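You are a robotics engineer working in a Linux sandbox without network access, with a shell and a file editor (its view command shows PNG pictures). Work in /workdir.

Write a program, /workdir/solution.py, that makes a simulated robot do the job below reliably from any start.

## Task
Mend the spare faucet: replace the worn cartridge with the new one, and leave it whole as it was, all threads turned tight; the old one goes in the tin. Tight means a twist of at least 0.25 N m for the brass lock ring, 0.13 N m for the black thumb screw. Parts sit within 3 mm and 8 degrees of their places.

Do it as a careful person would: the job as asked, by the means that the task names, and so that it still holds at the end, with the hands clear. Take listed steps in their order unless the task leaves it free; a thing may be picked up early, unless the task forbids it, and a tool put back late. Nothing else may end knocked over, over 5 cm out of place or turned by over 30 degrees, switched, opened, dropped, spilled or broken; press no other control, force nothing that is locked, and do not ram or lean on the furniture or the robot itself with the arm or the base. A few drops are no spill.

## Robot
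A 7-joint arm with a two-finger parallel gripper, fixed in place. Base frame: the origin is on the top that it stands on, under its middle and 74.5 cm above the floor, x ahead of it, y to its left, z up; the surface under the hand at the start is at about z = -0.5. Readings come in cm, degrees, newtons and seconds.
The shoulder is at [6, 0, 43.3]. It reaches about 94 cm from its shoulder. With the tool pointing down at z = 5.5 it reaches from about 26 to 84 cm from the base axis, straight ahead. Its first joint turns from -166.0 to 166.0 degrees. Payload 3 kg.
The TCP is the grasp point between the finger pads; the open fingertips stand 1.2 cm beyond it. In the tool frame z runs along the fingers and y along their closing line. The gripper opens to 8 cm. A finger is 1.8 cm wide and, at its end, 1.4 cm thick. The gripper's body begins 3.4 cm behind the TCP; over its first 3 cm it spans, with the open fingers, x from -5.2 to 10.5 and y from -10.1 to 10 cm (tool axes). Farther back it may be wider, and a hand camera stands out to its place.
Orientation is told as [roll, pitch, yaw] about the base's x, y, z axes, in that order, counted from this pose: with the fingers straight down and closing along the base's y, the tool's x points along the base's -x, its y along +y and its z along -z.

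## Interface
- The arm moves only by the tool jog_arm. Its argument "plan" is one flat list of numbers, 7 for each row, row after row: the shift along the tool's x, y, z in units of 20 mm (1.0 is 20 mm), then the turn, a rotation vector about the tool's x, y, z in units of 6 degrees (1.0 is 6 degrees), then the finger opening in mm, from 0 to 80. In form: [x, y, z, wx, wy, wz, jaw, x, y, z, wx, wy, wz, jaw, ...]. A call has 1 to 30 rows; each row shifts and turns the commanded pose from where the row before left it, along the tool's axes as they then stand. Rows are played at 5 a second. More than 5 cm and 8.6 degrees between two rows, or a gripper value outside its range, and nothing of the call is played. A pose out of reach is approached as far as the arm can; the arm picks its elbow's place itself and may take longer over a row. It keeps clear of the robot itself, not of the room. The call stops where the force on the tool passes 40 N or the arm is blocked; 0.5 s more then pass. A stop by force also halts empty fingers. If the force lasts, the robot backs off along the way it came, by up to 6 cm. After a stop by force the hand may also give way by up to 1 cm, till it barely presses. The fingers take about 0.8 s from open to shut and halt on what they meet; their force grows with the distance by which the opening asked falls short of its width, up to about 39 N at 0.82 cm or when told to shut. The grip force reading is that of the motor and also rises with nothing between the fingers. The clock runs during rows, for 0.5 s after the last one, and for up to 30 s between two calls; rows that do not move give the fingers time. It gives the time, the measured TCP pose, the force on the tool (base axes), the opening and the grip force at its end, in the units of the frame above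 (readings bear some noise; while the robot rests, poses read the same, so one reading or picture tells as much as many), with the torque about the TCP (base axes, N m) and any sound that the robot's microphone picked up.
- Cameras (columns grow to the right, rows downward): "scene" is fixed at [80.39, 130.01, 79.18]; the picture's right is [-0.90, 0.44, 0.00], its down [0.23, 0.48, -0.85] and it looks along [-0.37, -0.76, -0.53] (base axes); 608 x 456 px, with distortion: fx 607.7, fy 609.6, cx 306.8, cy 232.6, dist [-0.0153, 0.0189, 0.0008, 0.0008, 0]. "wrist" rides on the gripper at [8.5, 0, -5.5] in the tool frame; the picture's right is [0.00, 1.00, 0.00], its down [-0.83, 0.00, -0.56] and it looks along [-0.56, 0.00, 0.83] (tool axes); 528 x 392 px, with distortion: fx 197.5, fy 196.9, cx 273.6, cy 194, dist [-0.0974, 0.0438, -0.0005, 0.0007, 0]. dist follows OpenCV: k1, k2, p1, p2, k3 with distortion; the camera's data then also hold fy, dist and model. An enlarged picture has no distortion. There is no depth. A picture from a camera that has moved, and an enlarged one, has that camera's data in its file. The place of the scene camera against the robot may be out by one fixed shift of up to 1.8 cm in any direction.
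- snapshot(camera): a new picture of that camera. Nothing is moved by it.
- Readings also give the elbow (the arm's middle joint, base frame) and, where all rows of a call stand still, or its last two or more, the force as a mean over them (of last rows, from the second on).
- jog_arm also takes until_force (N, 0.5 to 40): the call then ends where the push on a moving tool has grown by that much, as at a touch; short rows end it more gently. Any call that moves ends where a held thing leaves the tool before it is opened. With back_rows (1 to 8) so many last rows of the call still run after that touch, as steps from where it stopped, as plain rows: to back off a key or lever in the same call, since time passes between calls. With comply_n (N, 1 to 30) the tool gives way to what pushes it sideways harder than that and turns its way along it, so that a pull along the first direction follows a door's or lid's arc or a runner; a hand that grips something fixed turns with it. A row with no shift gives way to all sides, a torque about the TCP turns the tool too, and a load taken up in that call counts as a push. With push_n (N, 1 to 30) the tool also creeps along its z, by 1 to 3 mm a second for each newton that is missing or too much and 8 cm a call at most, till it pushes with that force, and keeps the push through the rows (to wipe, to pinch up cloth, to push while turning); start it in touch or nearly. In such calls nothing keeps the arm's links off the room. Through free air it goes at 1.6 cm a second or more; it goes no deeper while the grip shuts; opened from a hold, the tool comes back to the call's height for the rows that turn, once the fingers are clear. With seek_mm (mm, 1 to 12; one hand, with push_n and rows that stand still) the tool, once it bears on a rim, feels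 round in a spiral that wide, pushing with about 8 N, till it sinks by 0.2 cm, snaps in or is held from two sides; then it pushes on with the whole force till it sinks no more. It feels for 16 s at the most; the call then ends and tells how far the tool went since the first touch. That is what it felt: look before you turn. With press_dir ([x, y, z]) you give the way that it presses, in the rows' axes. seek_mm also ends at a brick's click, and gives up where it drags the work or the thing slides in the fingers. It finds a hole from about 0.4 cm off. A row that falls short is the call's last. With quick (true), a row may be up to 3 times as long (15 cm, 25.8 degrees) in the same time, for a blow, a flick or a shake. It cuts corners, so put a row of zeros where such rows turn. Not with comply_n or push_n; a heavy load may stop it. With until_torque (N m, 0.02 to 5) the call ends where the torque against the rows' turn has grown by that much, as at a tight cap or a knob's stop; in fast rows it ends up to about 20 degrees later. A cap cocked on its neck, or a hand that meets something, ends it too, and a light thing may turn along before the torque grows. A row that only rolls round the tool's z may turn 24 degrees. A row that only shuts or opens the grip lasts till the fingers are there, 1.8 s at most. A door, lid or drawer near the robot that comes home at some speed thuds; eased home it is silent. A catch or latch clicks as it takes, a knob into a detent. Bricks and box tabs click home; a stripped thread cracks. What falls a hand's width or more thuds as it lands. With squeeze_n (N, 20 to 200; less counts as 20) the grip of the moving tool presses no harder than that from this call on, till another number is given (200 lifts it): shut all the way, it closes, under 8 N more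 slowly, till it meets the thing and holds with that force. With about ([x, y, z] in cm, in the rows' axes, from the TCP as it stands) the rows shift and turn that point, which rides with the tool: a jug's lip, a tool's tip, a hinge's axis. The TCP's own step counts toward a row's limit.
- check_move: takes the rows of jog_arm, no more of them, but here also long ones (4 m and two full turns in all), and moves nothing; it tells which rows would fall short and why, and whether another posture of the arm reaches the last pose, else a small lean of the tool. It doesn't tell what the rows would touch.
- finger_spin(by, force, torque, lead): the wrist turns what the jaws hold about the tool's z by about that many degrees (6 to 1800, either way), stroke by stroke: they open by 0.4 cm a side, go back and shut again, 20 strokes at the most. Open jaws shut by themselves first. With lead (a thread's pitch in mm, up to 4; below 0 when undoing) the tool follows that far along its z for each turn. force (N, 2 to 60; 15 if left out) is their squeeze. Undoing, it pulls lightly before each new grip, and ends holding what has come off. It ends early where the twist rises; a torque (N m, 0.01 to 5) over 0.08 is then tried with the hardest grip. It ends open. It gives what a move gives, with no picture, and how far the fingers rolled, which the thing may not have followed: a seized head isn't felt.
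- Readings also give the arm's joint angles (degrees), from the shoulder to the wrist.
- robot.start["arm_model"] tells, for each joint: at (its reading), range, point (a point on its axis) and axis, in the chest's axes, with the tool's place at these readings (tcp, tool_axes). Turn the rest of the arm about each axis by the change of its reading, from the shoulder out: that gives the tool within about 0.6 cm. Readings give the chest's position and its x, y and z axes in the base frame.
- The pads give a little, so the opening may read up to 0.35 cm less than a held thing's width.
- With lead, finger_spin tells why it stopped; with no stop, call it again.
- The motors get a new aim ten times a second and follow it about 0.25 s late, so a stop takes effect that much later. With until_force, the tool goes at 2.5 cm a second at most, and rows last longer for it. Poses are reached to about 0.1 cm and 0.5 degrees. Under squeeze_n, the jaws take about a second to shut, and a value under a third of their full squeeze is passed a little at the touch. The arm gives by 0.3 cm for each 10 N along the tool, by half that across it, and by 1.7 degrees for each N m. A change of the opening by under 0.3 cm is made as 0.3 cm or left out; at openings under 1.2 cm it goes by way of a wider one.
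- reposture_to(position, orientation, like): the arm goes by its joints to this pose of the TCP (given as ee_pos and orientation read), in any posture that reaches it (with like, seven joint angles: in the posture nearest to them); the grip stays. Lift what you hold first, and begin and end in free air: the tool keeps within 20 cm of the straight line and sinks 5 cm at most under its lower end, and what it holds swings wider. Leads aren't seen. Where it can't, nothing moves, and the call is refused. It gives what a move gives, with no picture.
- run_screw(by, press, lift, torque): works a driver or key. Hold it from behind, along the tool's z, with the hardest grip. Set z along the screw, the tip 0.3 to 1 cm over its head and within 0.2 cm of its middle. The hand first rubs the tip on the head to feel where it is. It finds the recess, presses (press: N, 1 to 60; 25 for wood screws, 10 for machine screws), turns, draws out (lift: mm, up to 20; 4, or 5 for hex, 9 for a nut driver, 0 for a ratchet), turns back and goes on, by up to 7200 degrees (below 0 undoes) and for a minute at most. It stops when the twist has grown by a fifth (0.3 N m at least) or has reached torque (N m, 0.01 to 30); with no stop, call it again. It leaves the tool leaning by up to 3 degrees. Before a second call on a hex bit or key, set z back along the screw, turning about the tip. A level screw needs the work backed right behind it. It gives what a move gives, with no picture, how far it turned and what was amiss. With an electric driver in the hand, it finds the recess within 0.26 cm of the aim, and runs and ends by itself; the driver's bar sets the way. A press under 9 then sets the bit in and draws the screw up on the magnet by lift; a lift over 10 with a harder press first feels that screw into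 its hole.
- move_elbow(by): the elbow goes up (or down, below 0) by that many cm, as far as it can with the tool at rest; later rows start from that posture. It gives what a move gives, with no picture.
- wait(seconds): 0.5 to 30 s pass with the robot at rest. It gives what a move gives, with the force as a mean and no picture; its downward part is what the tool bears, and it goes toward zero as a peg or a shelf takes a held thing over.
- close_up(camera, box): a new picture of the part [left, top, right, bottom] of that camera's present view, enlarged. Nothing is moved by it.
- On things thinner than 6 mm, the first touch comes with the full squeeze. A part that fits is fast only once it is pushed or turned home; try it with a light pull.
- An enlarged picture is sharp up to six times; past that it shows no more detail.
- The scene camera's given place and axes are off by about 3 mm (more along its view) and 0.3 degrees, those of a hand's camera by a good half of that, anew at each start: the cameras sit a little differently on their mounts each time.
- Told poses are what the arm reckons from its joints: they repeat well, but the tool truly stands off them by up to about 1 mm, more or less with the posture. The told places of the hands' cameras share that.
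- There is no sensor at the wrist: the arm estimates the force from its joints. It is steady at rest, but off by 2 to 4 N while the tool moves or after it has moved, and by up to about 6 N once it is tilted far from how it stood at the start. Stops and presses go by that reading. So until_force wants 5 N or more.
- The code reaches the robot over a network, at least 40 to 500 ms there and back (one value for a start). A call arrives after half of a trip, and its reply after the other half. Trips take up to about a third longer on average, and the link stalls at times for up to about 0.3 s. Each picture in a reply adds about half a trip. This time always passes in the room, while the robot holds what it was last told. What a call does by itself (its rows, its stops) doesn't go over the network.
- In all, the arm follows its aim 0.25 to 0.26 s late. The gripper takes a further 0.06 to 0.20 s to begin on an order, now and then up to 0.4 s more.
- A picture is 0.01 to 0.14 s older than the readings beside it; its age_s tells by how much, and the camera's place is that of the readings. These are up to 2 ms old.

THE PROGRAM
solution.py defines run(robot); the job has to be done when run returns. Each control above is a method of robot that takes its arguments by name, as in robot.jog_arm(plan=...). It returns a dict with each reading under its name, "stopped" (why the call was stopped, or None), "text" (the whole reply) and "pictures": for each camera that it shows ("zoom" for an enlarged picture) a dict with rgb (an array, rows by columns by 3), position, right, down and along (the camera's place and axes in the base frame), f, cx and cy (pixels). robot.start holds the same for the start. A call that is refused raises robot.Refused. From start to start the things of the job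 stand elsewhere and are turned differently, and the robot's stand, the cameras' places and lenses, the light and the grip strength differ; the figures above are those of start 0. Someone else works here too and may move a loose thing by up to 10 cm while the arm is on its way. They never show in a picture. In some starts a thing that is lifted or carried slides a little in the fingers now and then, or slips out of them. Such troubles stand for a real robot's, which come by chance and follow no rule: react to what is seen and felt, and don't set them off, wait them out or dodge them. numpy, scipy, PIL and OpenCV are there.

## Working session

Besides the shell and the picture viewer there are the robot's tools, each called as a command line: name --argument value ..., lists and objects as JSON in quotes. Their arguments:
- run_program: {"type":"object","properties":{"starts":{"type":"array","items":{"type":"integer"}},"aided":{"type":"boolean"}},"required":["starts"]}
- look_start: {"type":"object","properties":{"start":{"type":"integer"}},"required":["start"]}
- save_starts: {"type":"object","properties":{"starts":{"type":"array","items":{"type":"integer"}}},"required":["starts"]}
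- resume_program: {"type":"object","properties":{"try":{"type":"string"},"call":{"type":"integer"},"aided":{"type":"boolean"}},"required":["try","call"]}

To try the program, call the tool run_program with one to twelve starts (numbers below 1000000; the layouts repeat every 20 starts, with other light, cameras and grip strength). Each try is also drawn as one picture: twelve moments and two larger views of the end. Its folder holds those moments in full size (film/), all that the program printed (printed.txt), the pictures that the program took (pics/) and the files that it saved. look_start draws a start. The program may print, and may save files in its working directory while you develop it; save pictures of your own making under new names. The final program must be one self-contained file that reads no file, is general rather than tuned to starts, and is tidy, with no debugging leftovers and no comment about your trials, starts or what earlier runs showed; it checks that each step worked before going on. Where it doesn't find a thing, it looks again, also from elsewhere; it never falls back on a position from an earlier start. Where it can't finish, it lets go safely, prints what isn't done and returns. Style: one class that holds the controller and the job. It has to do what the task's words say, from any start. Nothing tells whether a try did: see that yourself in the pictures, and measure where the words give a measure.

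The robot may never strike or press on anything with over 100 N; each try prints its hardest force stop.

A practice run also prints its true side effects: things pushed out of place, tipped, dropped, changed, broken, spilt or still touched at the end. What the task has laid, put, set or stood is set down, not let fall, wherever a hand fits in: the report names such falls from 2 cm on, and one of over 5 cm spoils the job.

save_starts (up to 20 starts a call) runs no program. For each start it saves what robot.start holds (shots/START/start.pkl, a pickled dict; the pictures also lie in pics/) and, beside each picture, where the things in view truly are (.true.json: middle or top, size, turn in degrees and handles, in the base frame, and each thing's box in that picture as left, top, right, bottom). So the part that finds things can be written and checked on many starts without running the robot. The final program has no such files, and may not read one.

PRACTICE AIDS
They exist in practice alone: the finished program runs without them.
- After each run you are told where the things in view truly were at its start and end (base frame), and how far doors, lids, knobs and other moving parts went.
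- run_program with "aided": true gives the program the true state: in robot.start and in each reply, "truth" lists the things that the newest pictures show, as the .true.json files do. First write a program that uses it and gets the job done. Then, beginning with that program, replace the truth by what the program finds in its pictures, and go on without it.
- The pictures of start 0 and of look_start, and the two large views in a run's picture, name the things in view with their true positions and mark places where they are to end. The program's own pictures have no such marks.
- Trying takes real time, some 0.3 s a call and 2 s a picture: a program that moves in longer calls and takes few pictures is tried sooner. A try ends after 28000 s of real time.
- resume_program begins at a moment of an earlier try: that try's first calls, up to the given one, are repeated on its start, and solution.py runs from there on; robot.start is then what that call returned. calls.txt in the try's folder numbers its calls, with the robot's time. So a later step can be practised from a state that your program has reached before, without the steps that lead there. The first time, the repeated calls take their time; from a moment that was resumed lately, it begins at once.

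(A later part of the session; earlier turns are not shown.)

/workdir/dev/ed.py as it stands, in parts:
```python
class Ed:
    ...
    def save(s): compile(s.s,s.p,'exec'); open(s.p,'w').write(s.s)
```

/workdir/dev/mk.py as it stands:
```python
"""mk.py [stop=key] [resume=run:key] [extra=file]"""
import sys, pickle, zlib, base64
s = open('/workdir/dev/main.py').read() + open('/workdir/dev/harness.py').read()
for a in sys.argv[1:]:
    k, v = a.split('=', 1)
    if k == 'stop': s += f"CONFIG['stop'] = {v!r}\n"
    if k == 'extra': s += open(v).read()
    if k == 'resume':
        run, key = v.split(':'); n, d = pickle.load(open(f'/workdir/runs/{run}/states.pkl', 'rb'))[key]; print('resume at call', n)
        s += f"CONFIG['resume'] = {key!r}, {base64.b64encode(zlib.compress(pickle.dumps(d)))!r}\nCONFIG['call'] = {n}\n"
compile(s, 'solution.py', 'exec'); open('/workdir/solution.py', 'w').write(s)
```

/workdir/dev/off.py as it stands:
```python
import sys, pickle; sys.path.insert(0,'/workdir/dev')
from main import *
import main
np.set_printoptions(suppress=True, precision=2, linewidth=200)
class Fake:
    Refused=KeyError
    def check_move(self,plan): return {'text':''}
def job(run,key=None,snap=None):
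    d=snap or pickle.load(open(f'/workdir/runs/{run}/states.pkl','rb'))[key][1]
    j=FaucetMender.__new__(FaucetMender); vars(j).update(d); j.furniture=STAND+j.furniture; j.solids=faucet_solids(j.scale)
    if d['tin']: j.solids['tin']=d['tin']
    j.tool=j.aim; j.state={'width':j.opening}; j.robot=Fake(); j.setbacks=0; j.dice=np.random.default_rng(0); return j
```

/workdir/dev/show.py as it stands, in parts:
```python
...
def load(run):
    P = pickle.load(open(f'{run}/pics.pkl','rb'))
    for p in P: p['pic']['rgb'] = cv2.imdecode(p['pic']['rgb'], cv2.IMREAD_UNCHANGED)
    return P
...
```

View /workdir/m1.png

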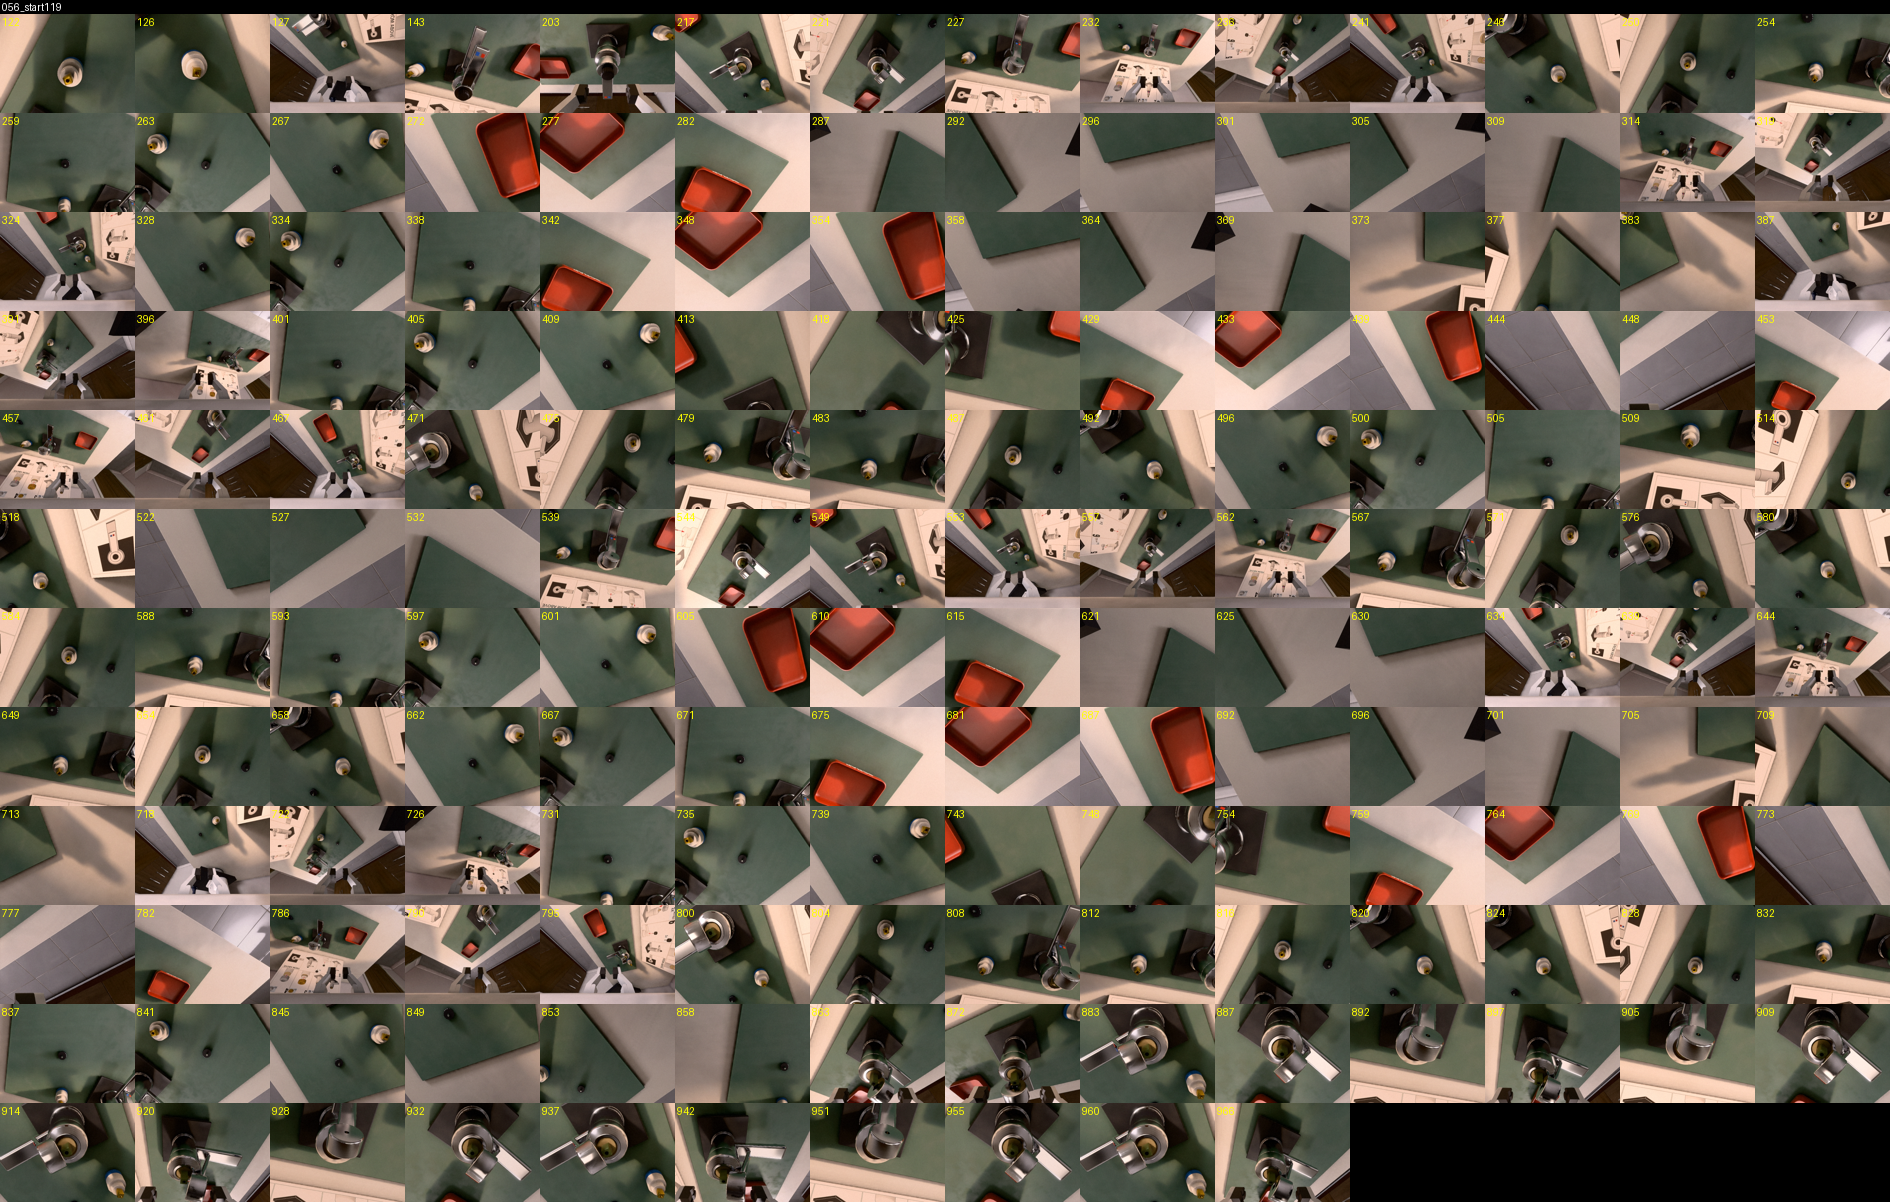

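View /workdir/m2.png

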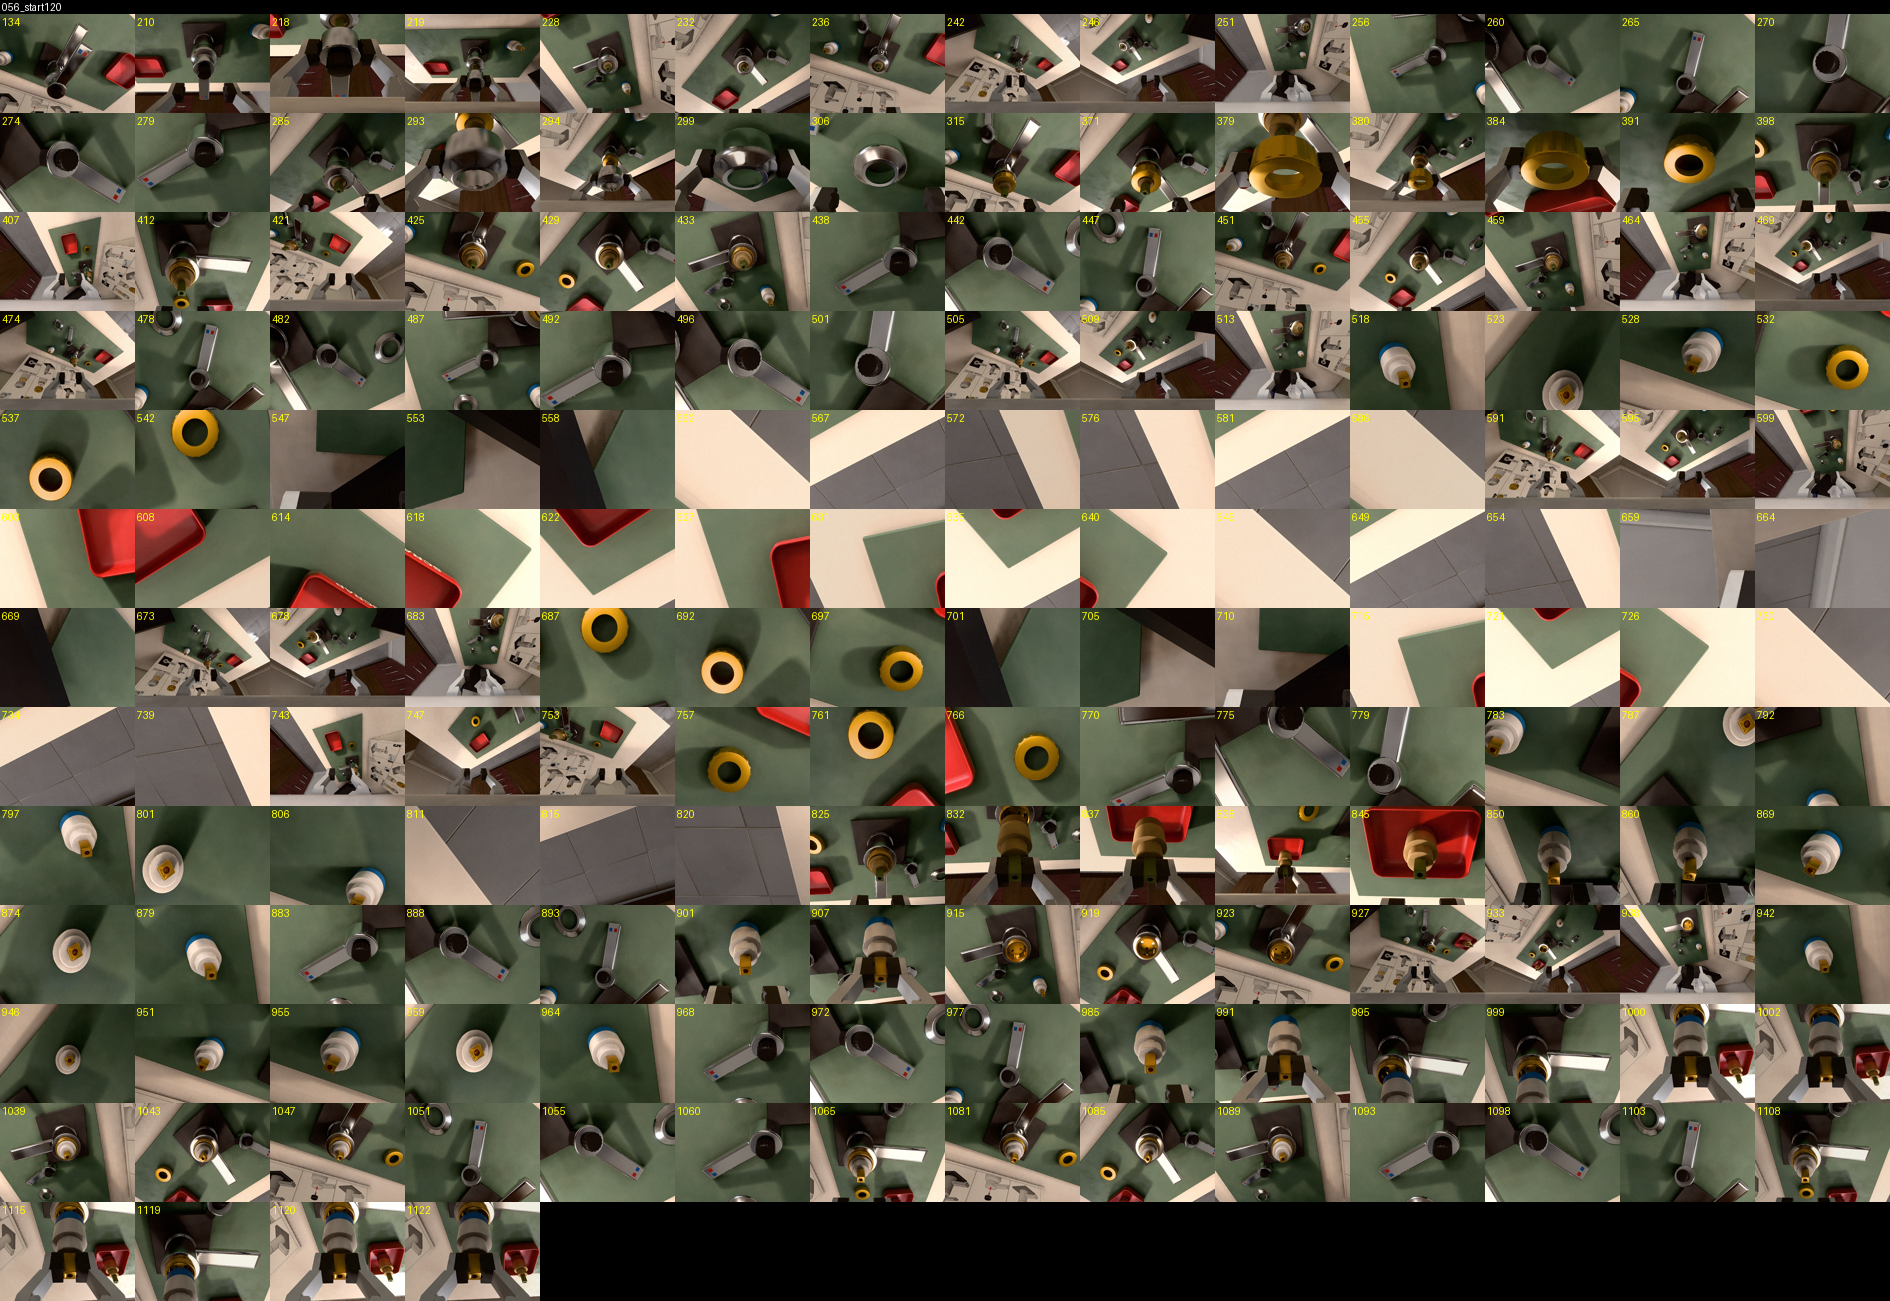

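```bash
cd /workdir; sed -n 272,312p runs/056_start120/calls.txt | tr '\n' ';'; python3 - <<'E'
from PIL import Image
fs=['056_start120/pics/293','056_start120/pics/299','056_start120/pics/306','056_start119/pics/217','056_start119/pics/221','056_start119/pics/227']
im=Image.new('RGB',(528*3,392*2))
for i,f in enumerate(fs): im.paste(Image.open(f'runs/{f}_zoom.png').convert('RGB').resize((528,392)),(528*(i%3),392*(i//3)))
im.save('m1.png')
E
python3 dev/mk.py stop="remove ring"; echo "CONFIG['most']=560" >> solution.py
```

```text
272 512.4 s reposture_to;273 513.4 s jog_arm;274 513.5 s close_up;275 515.8 s jog_arm;276 516.8 s jog_arm;277 519.7 s jog_arm;278 521.5 s jog_arm;279 524.0 s jog_arm;280 525.0 s jog_arm;281 526.4 s jog_arm;282 527.3 s jog_arm;283 528.2 s jog_arm;284 529.7 s jog_arm;285 533.9 s jog_arm;286 535.5 s jog_arm;287 538.2 s jog_arm;288 539.1 s jog_arm;289 540.0 s jog_arm;290 541.7 s jog_arm;291 545.4 s jog_arm;292 546.7 s jog_arm;293 549.4 s jog_arm;294 550.3 s jog_arm;295 551.2 s jog_arm;296 553.0 s jog_arm;297 557.9 s jog_arm;298 559.4 s jog_arm;299 562.3 s jog_arm;300 563.2 s jog_arm;301 564.2 s jog_arm;302 565.9 s jog_arm;303 569.6 s jog_arm;304 571.1 s jog_arm;305 572.2 s jog_arm;306 574.9 s jog_arm;307 575.9 s jog_arm;308 576.8 s jog_arm;309 578.5 s jog_arm;310 582.2 s jog_arm;311 584.0 s jog_arm;312 586.0 s jog_arm;
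```

View /workdir/m1.png

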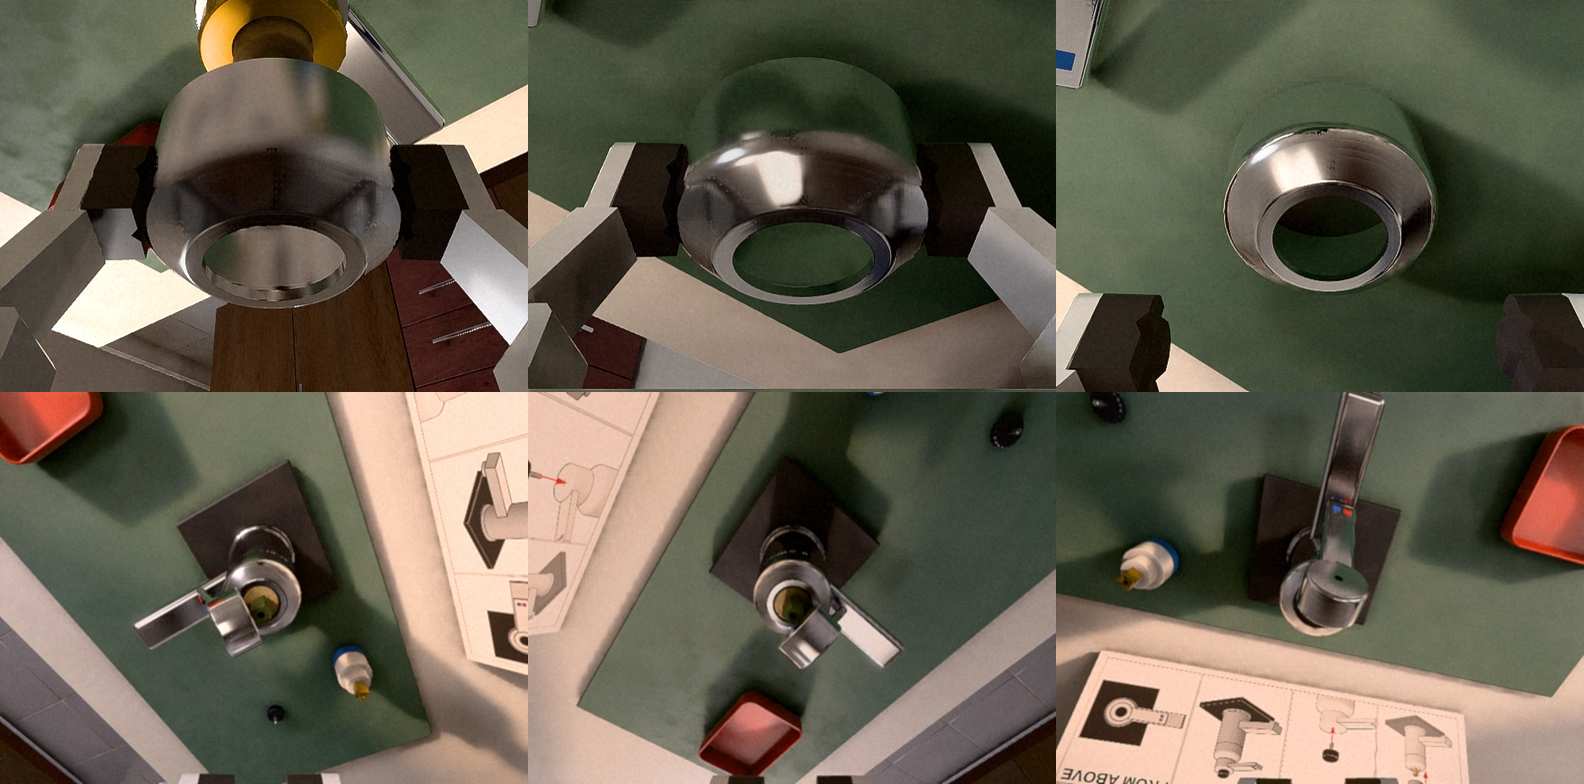

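run_program --starts '[119,120]' --aided true

```text
start 119: the simulator could not run this start; take another

start 120: the program ran to its end; ended at 413 s after 221 calls; force stops 0; side effects: none; picture: runs/057_start120/film.png
truly, at the start (base frame, cm): new cartridge middle [30.3, 18.6, 4.0], turned -57.0 degrees; tap lever middle [36.9, 33.5, 13.9], turned -138.0 degrees; chrome dome middle [39.1, 31.0, 10.9], turned -138.0 degrees; black thumb screw middle [39.1, 31.0, 14.4], turned -138.0 degrees; scrap top [48.4, 51.5, 0.9], turned -138.0 degrees; tap leaflet middle [51.2, 8.4, 13.4], turned -136.0 degrees; spare faucet middle [37.0, 33.3, 5.5], turned -138.0 degrees; tap parts board middle [35.6, 35.0, 0.0], turned -138.0 degrees
truly, at the end (base frame, cm): new cartridge middle [30.3, 18.6, 4.0], turned -57.0 degrees; tap lever middle [18.3, 29.1, 1.8], turned -93.0 degrees; brass lock ring middle [39.1, 30.9, 10.5], turned -139.0 degrees; chrome dome middle [23.1, 35.9, 1.9], turned 176.0 degrees; black thumb screw middle [21.6, 28.9, 2.4], turned -90.0 degrees; worn cartridge middle [39.1, 30.9, 10.4], turned -139.0 degrees; scrap top [48.4, 51.5, 0.9], turned -138.0 degrees; tap parts board middle [35.6, 35.0, 0.0], turned -138.0 degrees; spare faucet middle [37.0, 33.3, 5.5], turned -139.0 degrees; tin middle [48.4, 51.5, 1.8], turned -138.0 degrees; tap leaflet middle [51.2, 8.4, 13.4], turned -136.0 degrees
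```

```bash
cd /workdir; cat > dev/map.py <<'E'
import sys,glob,os
run=sys.argv[1]; a,b=int(sys.argv[2]),int(sys.argv[3])
fs=sorted(int(os.path.basename(f).split('_')[0]) for f in glob.glob(f'runs/{run}/pics/*zoom*.png'))
cs=[l.split() for l in open(f'runs/{run}/calls.txt') if 'close_up' in l]
print('; '.join(f'pic {f} call {c[0]} {c[1]}s' for f,c in zip(fs,cs) if a<=f<=b))
E
python3 dev/map.py 056_start120 200 460; python3 dev/map.py 056_start119 200 230; sed -n 345,380p runs/056_start120/calls.txt | tr '\n' ';'
python3 - <<'E'
from PIL import Image
fs=['306','380','398','407','412','421','447','469','478']
im=Image.new('RGB',(528*3,392*3))
for i,f in enumerate(fs): im.paste(Image.open(f'runs/056_start120/pics/{f}_zoom.png').convert('RGB').resize((528,392)),(528*(i%3),392*(i//3)))
im.save('m1.png')
E
```

```text
pic 210 call 177 333.0s; pic 218 call 184 346.3s; pic 219 call 185 347.2s; pic 228 call 193 358.4s; pic 232 call 197 364.1s; pic 236 call 201 369.7s; pic 242 call 206 385.0s; pic 246 call 210 391.4s; pic 251 call 215 399.3s; pic 256 call 219 403.0s; pic 260 call 223 408.9s; pic 265 call 228 416.0s; pic 270 call 232 430.0s; pic 274 call 236 435.7s; pic 279 call 241 442.8s; pic 285 call 246 460.4s; pic 293 call 253 475.2s; pic 294 call 254 476.1s; pic 299 call 259 490.2s; pic 306 call 266 498.5s; pic 315 call 274 513.5s; pic 371 call 327 609.9s; pic 379 call 334 623.8s; pic 380 call 335 624.6s; pic 384 call 339 638.4s; pic 391 call 346 646.7s; pic 398 call 352 654.8s; pic 407 call 361 669.2s; pic 412 call 366 683.5s; pic 421 call 374 696.5s; pic 425 call 378 702.3s; pic 429 call 382 708.0s; pic 433 call 386 713.8s; pic 438 call 390 728.2s; pic 442 call 394 733.8s; pic 447 call 399 740.8s; pic 451 call 403 747.8s; pic 455 call 407 753.4s; pic 459 call 411 759.3s
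pic 203 call 168 336.3s; pic 217 call 181 359.4s; pic 221 call 185 365.5s; pic 227 call 190 373.2s
345 646.5 s jog_arm;346 646.7 s close_up;347 648.7 s jog_arm;348 649.0 s check_move;349 652.5 s jog_arm;350 653.7 s reposture_to;351 654.6 s jog_arm;352 654.8 s close_up;353 657.3 s jog_arm;354 660.3 s jog_arm;355 661.2 s jog_arm;356 662.7 s jog_arm;357 663.0 s check_move;358 666.7 s jog_arm;359 668.0 s reposture_to;360 668.9 s jog_arm;361 669.2 s close_up;362 673.1 s jog_arm;363 673.5 s check_move;364 679.0 s jog_arm;365 683.3 s jog_arm;366 683.5 s close_up;367 685.9 s jog_arm;368 688.7 s jog_arm;369 690.1 s jog_arm;370 691.7 s jog_arm;371 691.9 s check_move;372 695.4 s jog_arm;373 696.3 s jog_arm;374 696.5 s close_up;375 698.2 s check_move;376 701.1 s jog_arm;377 702.1 s jog_arm;378 702.3 s close_up;379 702.8 s check_move;380 706.9 s jog_arm;
```

View /workdir/m1.png

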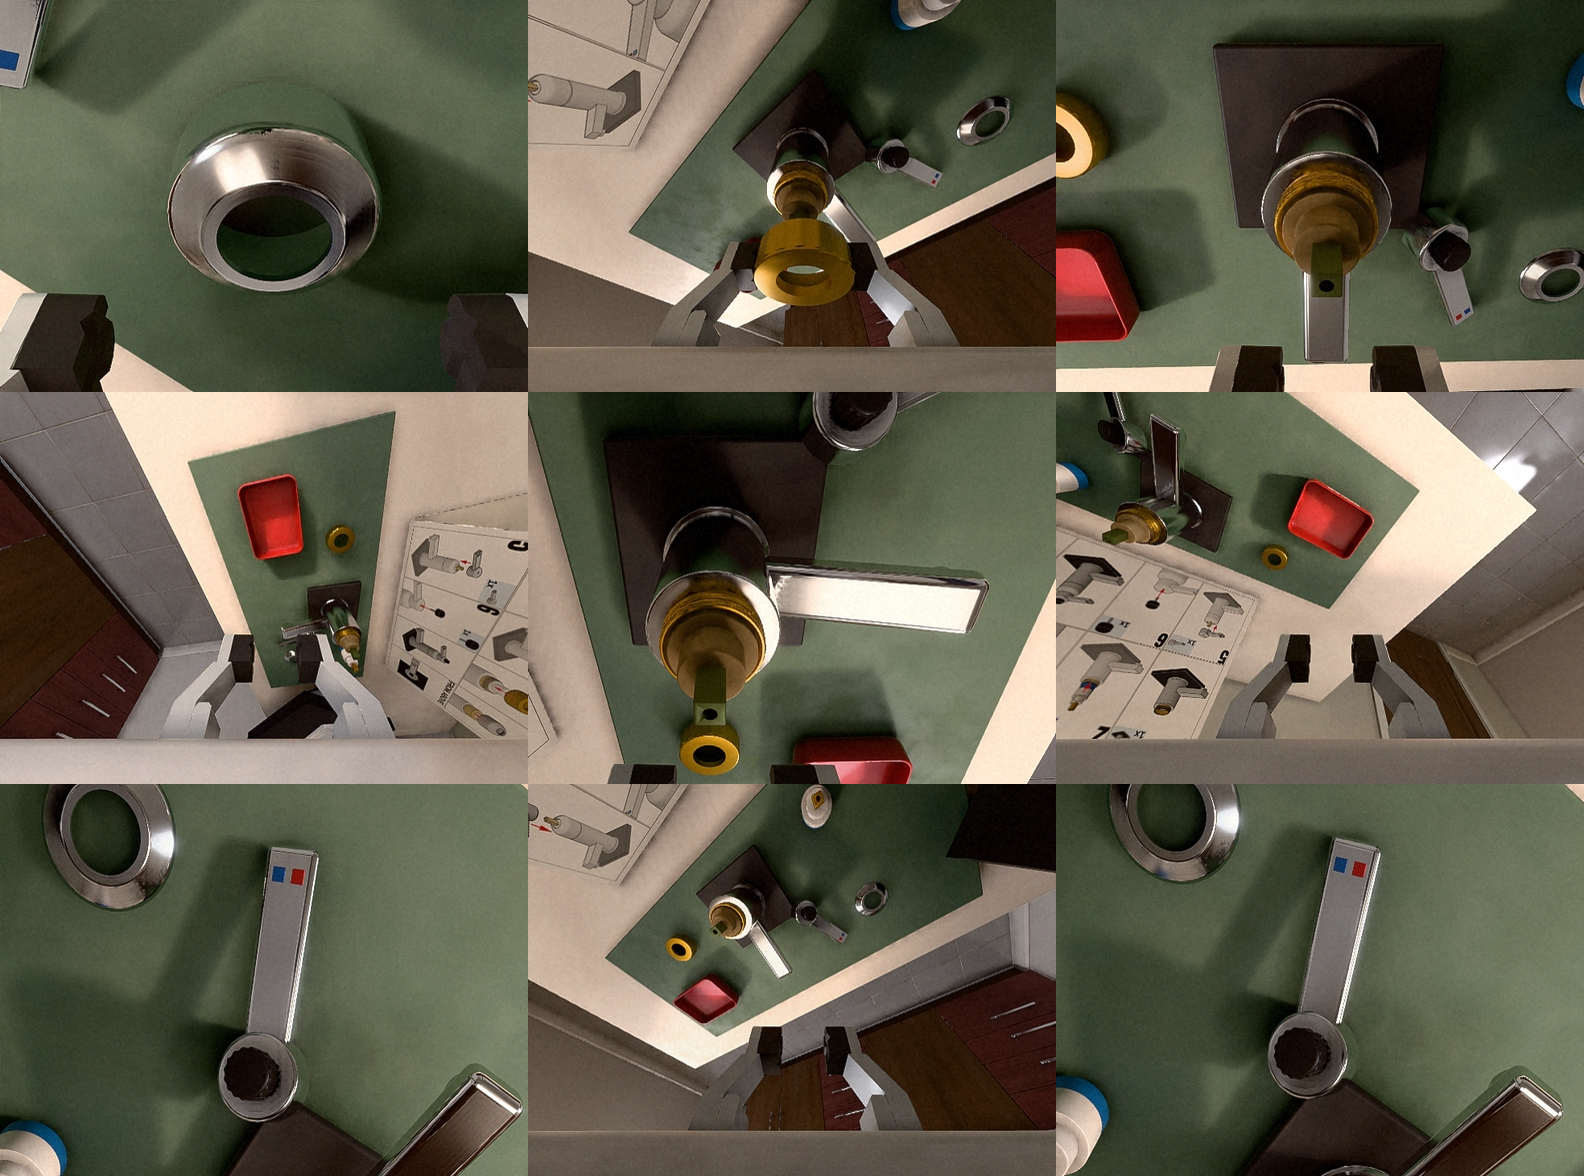

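```bash
cd /workdir; cat > dev/probe.py <<'E'
def run(robot):
    s = robot.start
    print({k: s.get(k) for k in ('clock','ee_pos','contact_force','moment','width','stopped','heard')})
    r = robot.snapshot(camera='scene')
    for t in r['truth']:
        if t['name'] in ('chrome dome','tap parts board','spare faucet','tap lever', 'black thumb screw'): print(t['name'], t.get('centre'), t.get('yaw'), t.get('tilt'), t.get('foot_top_z'))
E
cp dev/probe.py solution.py; sed -n 258,273p runs/056_start120/calls.txt | tr '\n' ';';  sed -n 312,335p runs/056_start120/calls.txt | tr '\n' ';'
```

```text
258 490.0 s jog_arm;259 490.2 s close_up;260 491.8 s jog_arm;261 492.9 s jog_arm;262 494.9 s jog_arm;263 495.8 s jog_arm;264 496.9 s jog_arm;265 498.3 s jog_arm;266 498.5 s close_up;267 500.3 s jog_arm;268 500.6 s check_move;269 507.3 s jog_arm;270 509.1 s jog_arm;271 511.1 s reposture_to;272 512.4 s reposture_to;273 513.4 s jog_arm;312 586.0 s jog_arm;313 588.8 s jog_arm;314 589.7 s jog_arm;315 590.5 s jog_arm;316 592.3 s jog_arm;317 596.0 s jog_arm;318 597.6 s jog_arm;319 599.0 s jog_arm;320 600.5 s jog_arm;321 602.1 s jog_arm;322 603.0 s jog_arm;323 603.5 s check_move;324 607.4 s jog_arm;325 608.7 s reposture_to;326 609.6 s jog_arm;327 609.9 s close_up;328 612.2 s jog_arm;329 615.1 s jog_arm;330 616.7 s jog_arm;331 619.2 s jog_arm;332 620.1 s jog_arm;333 623.6 s jog_arm;334 623.8 s close_up;335 624.6 s close_up;
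```

resume_program --try "056_start120" --call 274 --aided true

```text
start 120: the program ran to its end; ended at 514 s after 1 calls; force stops 0; side effects: none; picture: runs/058_start120/film.png
truly, at the start (base frame, cm): new cartridge middle [30.3, 18.6, 4.0], turned -57.0 degrees; tap lever middle [36.9, 33.5, 13.9], turned -138.0 degrees; chrome dome middle [39.1, 31.0, 10.9], turned -138.0 degrees; black thumb screw middle [39.1, 31.0, 14.4], turned -138.0 degrees; scrap top [48.4, 51.5, 0.9], turned -138.0 degrees; tap leaflet middle [51.2, 8.4, 13.4], turned -136.0 degrees; spare faucet middle [37.0, 33.3, 5.5], turned -138.0 degrees; tap parts board middle [35.6, 35.0, 0.0], turned -138.0 degrees
truly, at the end (base frame, cm): new cartridge middle [30.3, 18.6, 4.0], turned -57.0 degrees; tap lever middle [27.2, 32.3, 1.6], turned -113.0 degrees; brass lock ring middle [39.1, 31.0, 10.5], turned -138.0 degrees; chrome dome middle [19.6, 27.6, 1.9], turned -47.0 degrees; black thumb screw middle [29.7, 30.5, 2.9], turned -26.0 degrees; worn cartridge middle [39.1, 31.0, 10.4], turned -138.0 degrees; scrap top [48.4, 51.6, 0.9], turned -138.0 degrees; spare faucet middle [37.0, 33.3, 5.5], turned -138.0 degrees; tap parts board middle [35.6, 35.0, 0.0], turned -138.0 degrees; tap leaflet middle [51.2, 8.4, 13.4], turned -136.0 degrees; tin middle [48.4, 51.6, 1.8], turned -138.0 degrees
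{'clock': 513.5, 'ee_pos': [39.16, 30.93, 16.36], 'contact_force': [0.7, 0.5, -0.2], 'moment': [-0.07, 0.09, 0.0], 'width': 5.82, 'stopped': None, 'heard': None}
tap lever [27.2, 32.3, 1.6] -113.0 28 [-1.7, 5.0]
chrome dome [19.6, 27.6, 1.9] -47.0 0 [0.4, 3.3]
black thumb screw [29.7, 30.5, 2.9] -26.0 28 [1.1, 4.7]
spare faucet [37.0, 33.3, 5.5] -138.0 0 [0.4, 10.6]
tap parts board [35.6, 35.0, 0.0] -138.0 0 [-0.5, 0.4]
```

resume_program --try "056_start120" --call 304 --aided true

```text
start 120: the program ran to its end; ended at 572 s after 1 calls; force stops 0; side effects: bt nut is still touched; picture: runs/059_start120/film.png
truly, at the start (base frame, cm): new cartridge middle [30.3, 18.6, 4.0], turned -57.0 degrees; tap lever middle [36.9, 33.5, 13.9], turned -138.0 degrees; chrome dome middle [39.1, 31.0, 10.9], turned -138.0 degrees; black thumb screw middle [39.1, 31.0, 14.4], turned -138.0 degrees; scrap top [48.4, 51.5, 0.9], turned -138.0 degrees; tap leaflet middle [51.2, 8.4, 13.4], turned -136.0 degrees; spare faucet middle [37.0, 33.3, 5.5], turned -138.0 degrees; tap parts board middle [35.6, 35.0, 0.0], turned -138.0 degrees
truly, at the end (base frame, cm): new cartridge middle [30.3, 18.6, 4.0], turned -57.0 degrees; tap lever middle [27.2, 32.3, 1.6], turned -113.0 degrees; brass lock ring middle [39.1, 31.0, 10.9], turned 63.0 degrees; chrome dome middle [19.9, 27.9, 0.7], turned -47.0 degrees; black thumb screw middle [29.7, 30.6, 2.9], turned -28.0 degrees; worn cartridge middle [39.1, 31.0, 10.4], turned -138.0 degrees; scrap top [48.4, 51.6, 0.9], turned -138.0 degrees; spare faucet middle [37.0, 33.4, 5.5], turned -138.0 degrees; tap parts board middle [35.6, 35.0, 0.0], turned -138.0 degrees; tin middle [48.4, 51.6,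 1.8], turned -138.0 degrees; tap leaflet middle [51.2, 8.4, 13.4], turned -136.0 degrees
{'clock': 571.1, 'ee_pos': [39.19, 30.99, 11.66], 'contact_force': [2.8, 1.0, -0.4], 'moment': [-0.17, 0.04, 0.01], 'width': 4.6, 'stopped': "stopped in row 4: the force on the tool changed by as much as was asked; the commanded pose now lies on the row's line, as far along as the tool got", 'heard': None}
tap lever [27.2, 32.3, 1.6] -113.0 28 [-1.7, 5.0]
chrome dome [19.9, 27.9, 1.5] -47.0 0 [0.1, 2.9]
black thumb screw [29.7, 30.6, 2.9] -28.0 28 [1.2, 4.7]
spare faucet [37.0, 33.4, 5.5] -138.0 0 [0.4, 10.6]
tap parts board [35.6, 35.0, 0.0] -138.0 0 [-0.5, 0.4]
```

resume_program --try "056_start120" --call 303 --aided true

```text
start 120: the program ran to its end; ended at 570 s after 1 calls; force stops 0; side effects: bt nut is still touched; picture: runs/060_start120/film.png
truly, at the start (base frame, cm): new cartridge middle [30.3, 18.6, 4.0], turned -57.0 degrees; tap lever middle [36.9, 33.5, 13.9], turned -138.0 degrees; chrome dome middle [39.1, 31.0, 10.9], turned -138.0 degrees; black thumb screw middle [39.1, 31.0, 14.4], turned -138.0 degrees; scrap top [48.4, 51.5, 0.9], turned -138.0 degrees; tap leaflet middle [51.2, 8.4, 13.4], turned -136.0 degrees; spare faucet middle [37.0, 33.3, 5.5], turned -138.0 degrees; tap parts board middle [35.6, 35.0, 0.0], turned -138.0 degrees
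truly, at the end (base frame, cm): new cartridge middle [30.3, 18.6, 4.0], turned -57.0 degrees; tap lever middle [27.2, 32.3, 1.6], turned -113.0 degrees; brass lock ring middle [39.1, 31.0, 10.9], turned 63.0 degrees; chrome dome middle [19.8, 27.8, 1.9], turned -47.0 degrees; black thumb screw middle [29.7, 30.6, 2.9], turned -28.0 degrees; worn cartridge middle [39.1, 31.0, 10.4], turned -138.0 degrees; scrap top [48.4, 51.6, 0.9], turned -138.0 degrees; spare faucet middle [37.0, 33.4, 5.5], turned -138.0 degrees; tap parts board middle [35.6, 35.0, 0.0], turned -138.0 degrees; tin middle [48.4, 51.6, 1.8], turned -138.0 degrees; tap leaflet middle [51.2, 8.4, 13.4], turned -136.0 degrees
{'clock': 569.6, 'ee_pos': [39.19, 30.99, 11.66], 'contact_force': [2.0, 0.2, 3.3], 'moment': [-0.18, 0.01, 0.1], 'width': 4.6, 'stopped': None, 'heard': None}
tap lever [27.2, 32.3, 1.6] -113.0 28 [-1.7, 5.0]
chrome dome [19.8, 27.8, 1.9] -47.0 0 [0.4, 3.3]
black thumb screw [29.7, 30.6, 2.9] -28.0 28 [1.2, 4.7]
spare faucet [37.0, 33.4, 5.5] -138.0 0 [0.4, 10.6]
tap parts board [35.6, 35.0, 0.0] -138.0 0 [-0.5, 0.4]
```

resume_program --try "056_start120" --call 294 --aided true

```text
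start 120: the program ran to its end; ended at 551 s after 1 calls; force stops 0; side effects: none; picture: runs/061_start120/film.png
truly, at the start (base frame, cm): new cartridge middle [30.3, 18.6, 4.0], turned -57.0 degrees; tap lever middle [36.9, 33.5, 13.9], turned -138.0 degrees; chrome dome middle [39.1, 31.0, 10.9], turned -138.0 degrees; black thumb screw middle [39.1, 31.0, 14.4], turned -138.0 degrees; scrap top [48.4, 51.5, 0.9], turned -138.0 degrees; tap leaflet middle [51.2, 8.4, 13.4], turned -136.0 degrees; spare faucet middle [37.0, 33.3, 5.5], turned -138.0 degrees; tap parts board middle [35.6, 35.0, 0.0], turned -138.0 degrees
truly, at the end (base frame, cm): new cartridge middle [30.3, 18.6, 4.0], turned -57.0 degrees; tap lever middle [27.2, 32.3, 1.6], turned -113.0 degrees; brass lock ring middle [39.1, 31.0, 10.7], turned -18.0 degrees; chrome dome middle [19.6, 27.7, 1.9], turned -47.0 degrees; black thumb screw middle [29.7, 30.6, 2.9], turned -27.0 degrees; worn cartridge middle [39.1, 31.0, 10.4], turned -138.0 degrees; scrap top [48.4, 51.6, 0.9], turned -138.0 degrees; spare faucet middle [37.0, 33.3, 5.5], turned -138.0 degrees; tap parts board middle [35.6, 35.0, 0.0], turned -138.0 degrees; tin middle [48.4, 51.6, 1.8], turned -138.0 degrees; tap leaflet middle [51.2, 8.4, 13.4], turned -136.0 degrees
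{'clock': 550.3, 'ee_pos': [39.05, 30.99, 11.45], 'contact_force': [-0.1, 0.7, -0.3], 'moment': [-0.02, -0.06, 0.02], 'width': 5.86, 'stopped': None, 'heard': None}
tap lever [27.2, 32.3, 1.6] -113.0 28 [-1.7, 5.0]
chrome dome [19.6, 27.7, 1.9] -47.0 0 [0.4, 3.3]
black thumb screw [29.7, 30.6, 2.9] -27.0 28 [1.2, 4.7]
spare faucet [37.0, 33.3, 5.5] -138.0 0 [0.4, 10.6]
tap parts board [35.6, 35.0, 0.0] -138.0 0 [-0.5, 0.4]
```

```bash
cd /workdir; cat > dev/creep.py <<'E'
import glob,pickle,numpy as np,sys,types
n=0
for f in sorted(glob.glob('runs/0[45]*/pics.pkl')+glob.glob('runs/03[5-9]*/pics.pkl')):
    try: P=pickle.load(open(f,'rb'))
    except Exception as e: continue
    n+=1
    for name in ('dome','ring','lever','new'):
        prev=None
        for i,p in enumerate(P):
            if 'truth' not in p or name not in p['truth'] or 'snap' not in p: continue
            car=p['snap']['places'][name][0]
            c=p['truth'][name]['c']
            if car=='room' and prev is not None and np.linalg.norm(c-prev)>0.2 and np.linalg.norm(p['tool'][:2,3]-c[:2])>6 and far:
                print(f[5:18],name,i,prev,c, 'faucet',p['truth']['faucet']['c'])
            prev=c if car=='room' else None
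            far=np.linalg.norm(p['tool'][:2,3]-c[:2])>6
print(n)
E
timeout 500 python3 dev/creep.py | tail -50; cat dev/bench.py | head -60; cat dev/collect.py
```

```text
042_start19/p dome 88 [38.2 34.8  1.5] [37.5 41.   1.5] faucet [49.3 40.5  5.1]
042_start3/pi ring 72 [33.6 24.1  1.1] [26.4 22.4  1.1] faucet [43.6 32.6  5.2]
051_start85/p ring 52 [66.7  0.6  1.1] [74.9 -0.5  1.1] faucet [51.8  4.5  5.4]
051_start86/p dome 112 [31.1 54.4  1.3] [29.8 47.2  1.3] faucet [35.6 40.1  4.7]
051_start88/p ring 55 [46.  54.   1.6] [54.  49.3  1.6] faucet [48.3 40.4  5.8]
053_start24/p ring 59 [37.7 58.   1.6] [33.8 53.3  1.6] faucet [42.5 44.8  5.6]
053_start25/p dome 145 [38.  13.4  1.7] [37.7 13.7  1.7] faucet [51.8  4.5  5.4]
053_start27/p lever 40 [34.2 24.5  2.2] [34.  24.5  2.2] faucet [50.7 25.4  5.8]
053_start27/p new 40 [42.2 12.8  4.3] [44.9  8.5  2.4] faucet [50.7 25.4  5.8]
053_start29/p ring 62 [59.2  5.8  1.3] [65.   9.7  1.3] faucet [46.3  8.5  5.3]
053_start36/p dome 65 [46.4 49.   1.7] [40.5 43.9  1.7] faucet [48.8 34.4  5.4]
120
import os; os.environ['OMP_NUM_THREADS']=os.environ['OPENBLAS_NUM_THREADS']='1'
import sys; sys.path.insert(0,'/workdir/dev')
from collect import *
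from multiprocessing import Pool
import collections
C=pickle.load(open('/workdir/dev/cases.pkl','rb'))
if len(sys.argv)>1: C=[c for c in C if c['name'] in sys.argv[1:]]
def one(c):
    j,V=views_of(c); n=c['name']; s,p=locate_loose(V,n,j.solids[n],c['guesses'],c['scatter'])
    e=apply(p,np.array([CENTRE[n]])*j.scale)[0]-c['t']['c']
    low=(apply(inv(j.seat(n))@p,skin(j.solids[n][:1]))[:,2].min())
    return s,norm(e),tilt(p),c['t']['tilt'],low,p
if __name__=='__main__':
    R=Pool(2).map(one,C,1); D=collections.defaultdict(list); pickle.dump(R,open('/tmp/bench.pkl','wb'))
    for c,(s,e,t,tt,low,p) in zip(C,R):
        ok=e<0.8 and abs(t-tt)<8; perch='room' not in c['tag']
        D[c['name'],'perch' if perch else 'room',ok].append(f'{s:.2f}'+(f'({low:.1f})' if perch else f'[{tt}]' if tt and ok else ''))
        if c['true'] and not ok: print('FAIL',c['run'],c['i'],c['tag'],f'{s:.2f} {e:.1f} {t:.0f}/{tt}')
    for k in sorted(D): print(*k,' '.join(sorted(D[k])))
import sys; sys.path.insert(0,'/workdir/dev')
from off import *
import glob, os
CENTRE = {'new': (0, 0, 3.55), 'worn': (0, 0, 3.55), 'lever': (3.27, 0, 1.35), 'dome': (0, 0, 1.38), 'screw': (0, 0, 1.17), 'ring': (0, 0, .85)}
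if __name__=='__main__':
    cases=[]
    for r in sorted(sum((glob.glob('/workdir/runs/'+g) for g in sys.argv[1:]),[])):
        if not os.path.exists(r+'/pics.pkl'): continue
        P=pickle.load(open(r+'/pics.pkl','rb')); seen={}
        for i,p in enumerate(P):
            if 'ids' not in p: continue
            n=p['name']; T=P[p['ids'][-1]]['truth']; t=T[n]; j=job(None,snap=dict(p['snap']))
            if norm(apply(j.pose('faucet'),np.array([[3.13,0,5.0]])*j.scale)[0]-T['faucet']['c'])>0.8: continue
            g=apply(np.array(p['guesses']),np.array([CENTRE[n]])*j.scale)[:,0]
            true=norm(g-t['c'],axis=1).min()<2.5
            key=(n,true,tuple((g.mean(0)/3).round()),tuple(t['c'].round())); seen[key]=seen.get(key,0)+1
            if seen[key]>1 or (not true and p['result'][0]<0.28): continue
            cases.append(dict(run=r[-11:],i=i,name=n,true=true,t=t,tag=p['tag'],guesses=p['guesses'],scatter=p['scatter'],result=p['result'],pics=[{k:P[k0][k] for k in ('pic','args','snap','tool','width')} for k0 in p['ids']]))
    pickle.dump(cases,open('/workdir/dev/cases.pkl','wb')); print(len(cases),sum(c['true'] for c in cases))
def views_of(c):
    V=[]
    for p in c['pics']:
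        j=job(None,snap=dict(p['snap'])); pic=dict(p['pic']); pic['rgb']=cv2.imdecode(pic['rgb'],cv2.IMREAD_UNCHANGED)
        v=main.study(pic,*p['args'],moved(PALM_IN_VIEW+finger_solids(p['width']),p['tool'])+j.shape('room',[c['name'],'tin'])+j.furniture); v.rgb=pic['rgb']; V.append(v)
    return j,V
def overlay(v,solids,pose):
    im=v.rgb.copy(); m=visible(v,solids,pose); px,ac,w=trace(v,pose,m); k=m[:,12].astype(int)
    wt=nearest_edges(v,px,ac,1.5)[1] if len(px) else []
    for q,kk,ww,ok in zip(px,k,wt,w):
        if not ok: continue
        q=tuple(int(a) for a in q.round())
        if kk<=OUTLINE: cv2.circle(im,q,1,(255,255,0) if ww>0.4 else (255,0,0),-1)
        else: cv2.circle(im,q,2,(0,255,255) if v.colours[kk,q[1],q[0]] else (255,0,255),-1)
    return im
```

resume_program --try "056_start119" --call 181 --aided true

```text
start 119: the program ran to its end; ended at 360 s after 1 calls; force stops 0; side effects: none; picture: runs/062_start119/film.png
truly, at the start (base frame, cm): new cartridge middle [44.5, 25.9, 3.6], turned 103.0 degrees; tap lever middle [49.1, 40.6, 13.3], turned -133.0 degrees; chrome dome middle [51.5, 38.4, 10.3], turned -133.0 degrees; black thumb screw middle [51.5, 38.4, 13.8], turned -68.0 degrees; scrap top [58.6, 59.5, 0.5], turned -133.0 degrees
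truly, at the end (base frame, cm): new cartridge middle [44.5, 25.9, 3.6], turned 103.0 degrees; tap lever middle [49.8, 40.5, 10.6], turned -137.0 degrees; brass lock ring middle [51.5, 38.4, 10.0], turned -11.0 degrees; chrome dome middle [51.5, 38.4, 10.3], turned -133.0 degrees; black thumb screw middle [34.7, 30.5, 1.3], turned -9.0 degrees; worn cartridge middle [51.5, 38.4, 9.8], turned -133.0 degrees; scrap top [58.6, 59.5, 0.5], turned -133.0 degrees; spare faucet middle [49.3, 40.5, 5.1], turned -133.0 degrees; tap parts board middle [47.6, 42.1, -0.4], turned -133.0 degrees; tap leaflet middle [69.7, 22.2, 12.4], turned -132.0 degrees; tin middle [58.6, 59.5, 1.4], turned -133.0 degrees
{'clock': 359.4, 'ee_pos': [51.59, 38.4, 27.08], 'contact_force': [-1.8, 0.0, -0.9], 'moment': [-0.05, -0.12, -0.05], 'width': 1.51, 'stopped': None, 'heard': None}
tap lever [49.8, 40.5, 10.6] -137.0 76 [5.3, 16.0]
chrome dome [51.5, 38.4, 10.3] -133.0 0 [9.0, 11.7]
black thumb screw [34.7, 30.5, 1.3] -9.0 180 [0.1, 2.5]
spare faucet [49.3, 40.5, 5.1] -133.0 0 [0.1, 10.1]
tap parts board [47.6, 42.1, -0.4] -133.0 0 [-0.8, 0.1]
```

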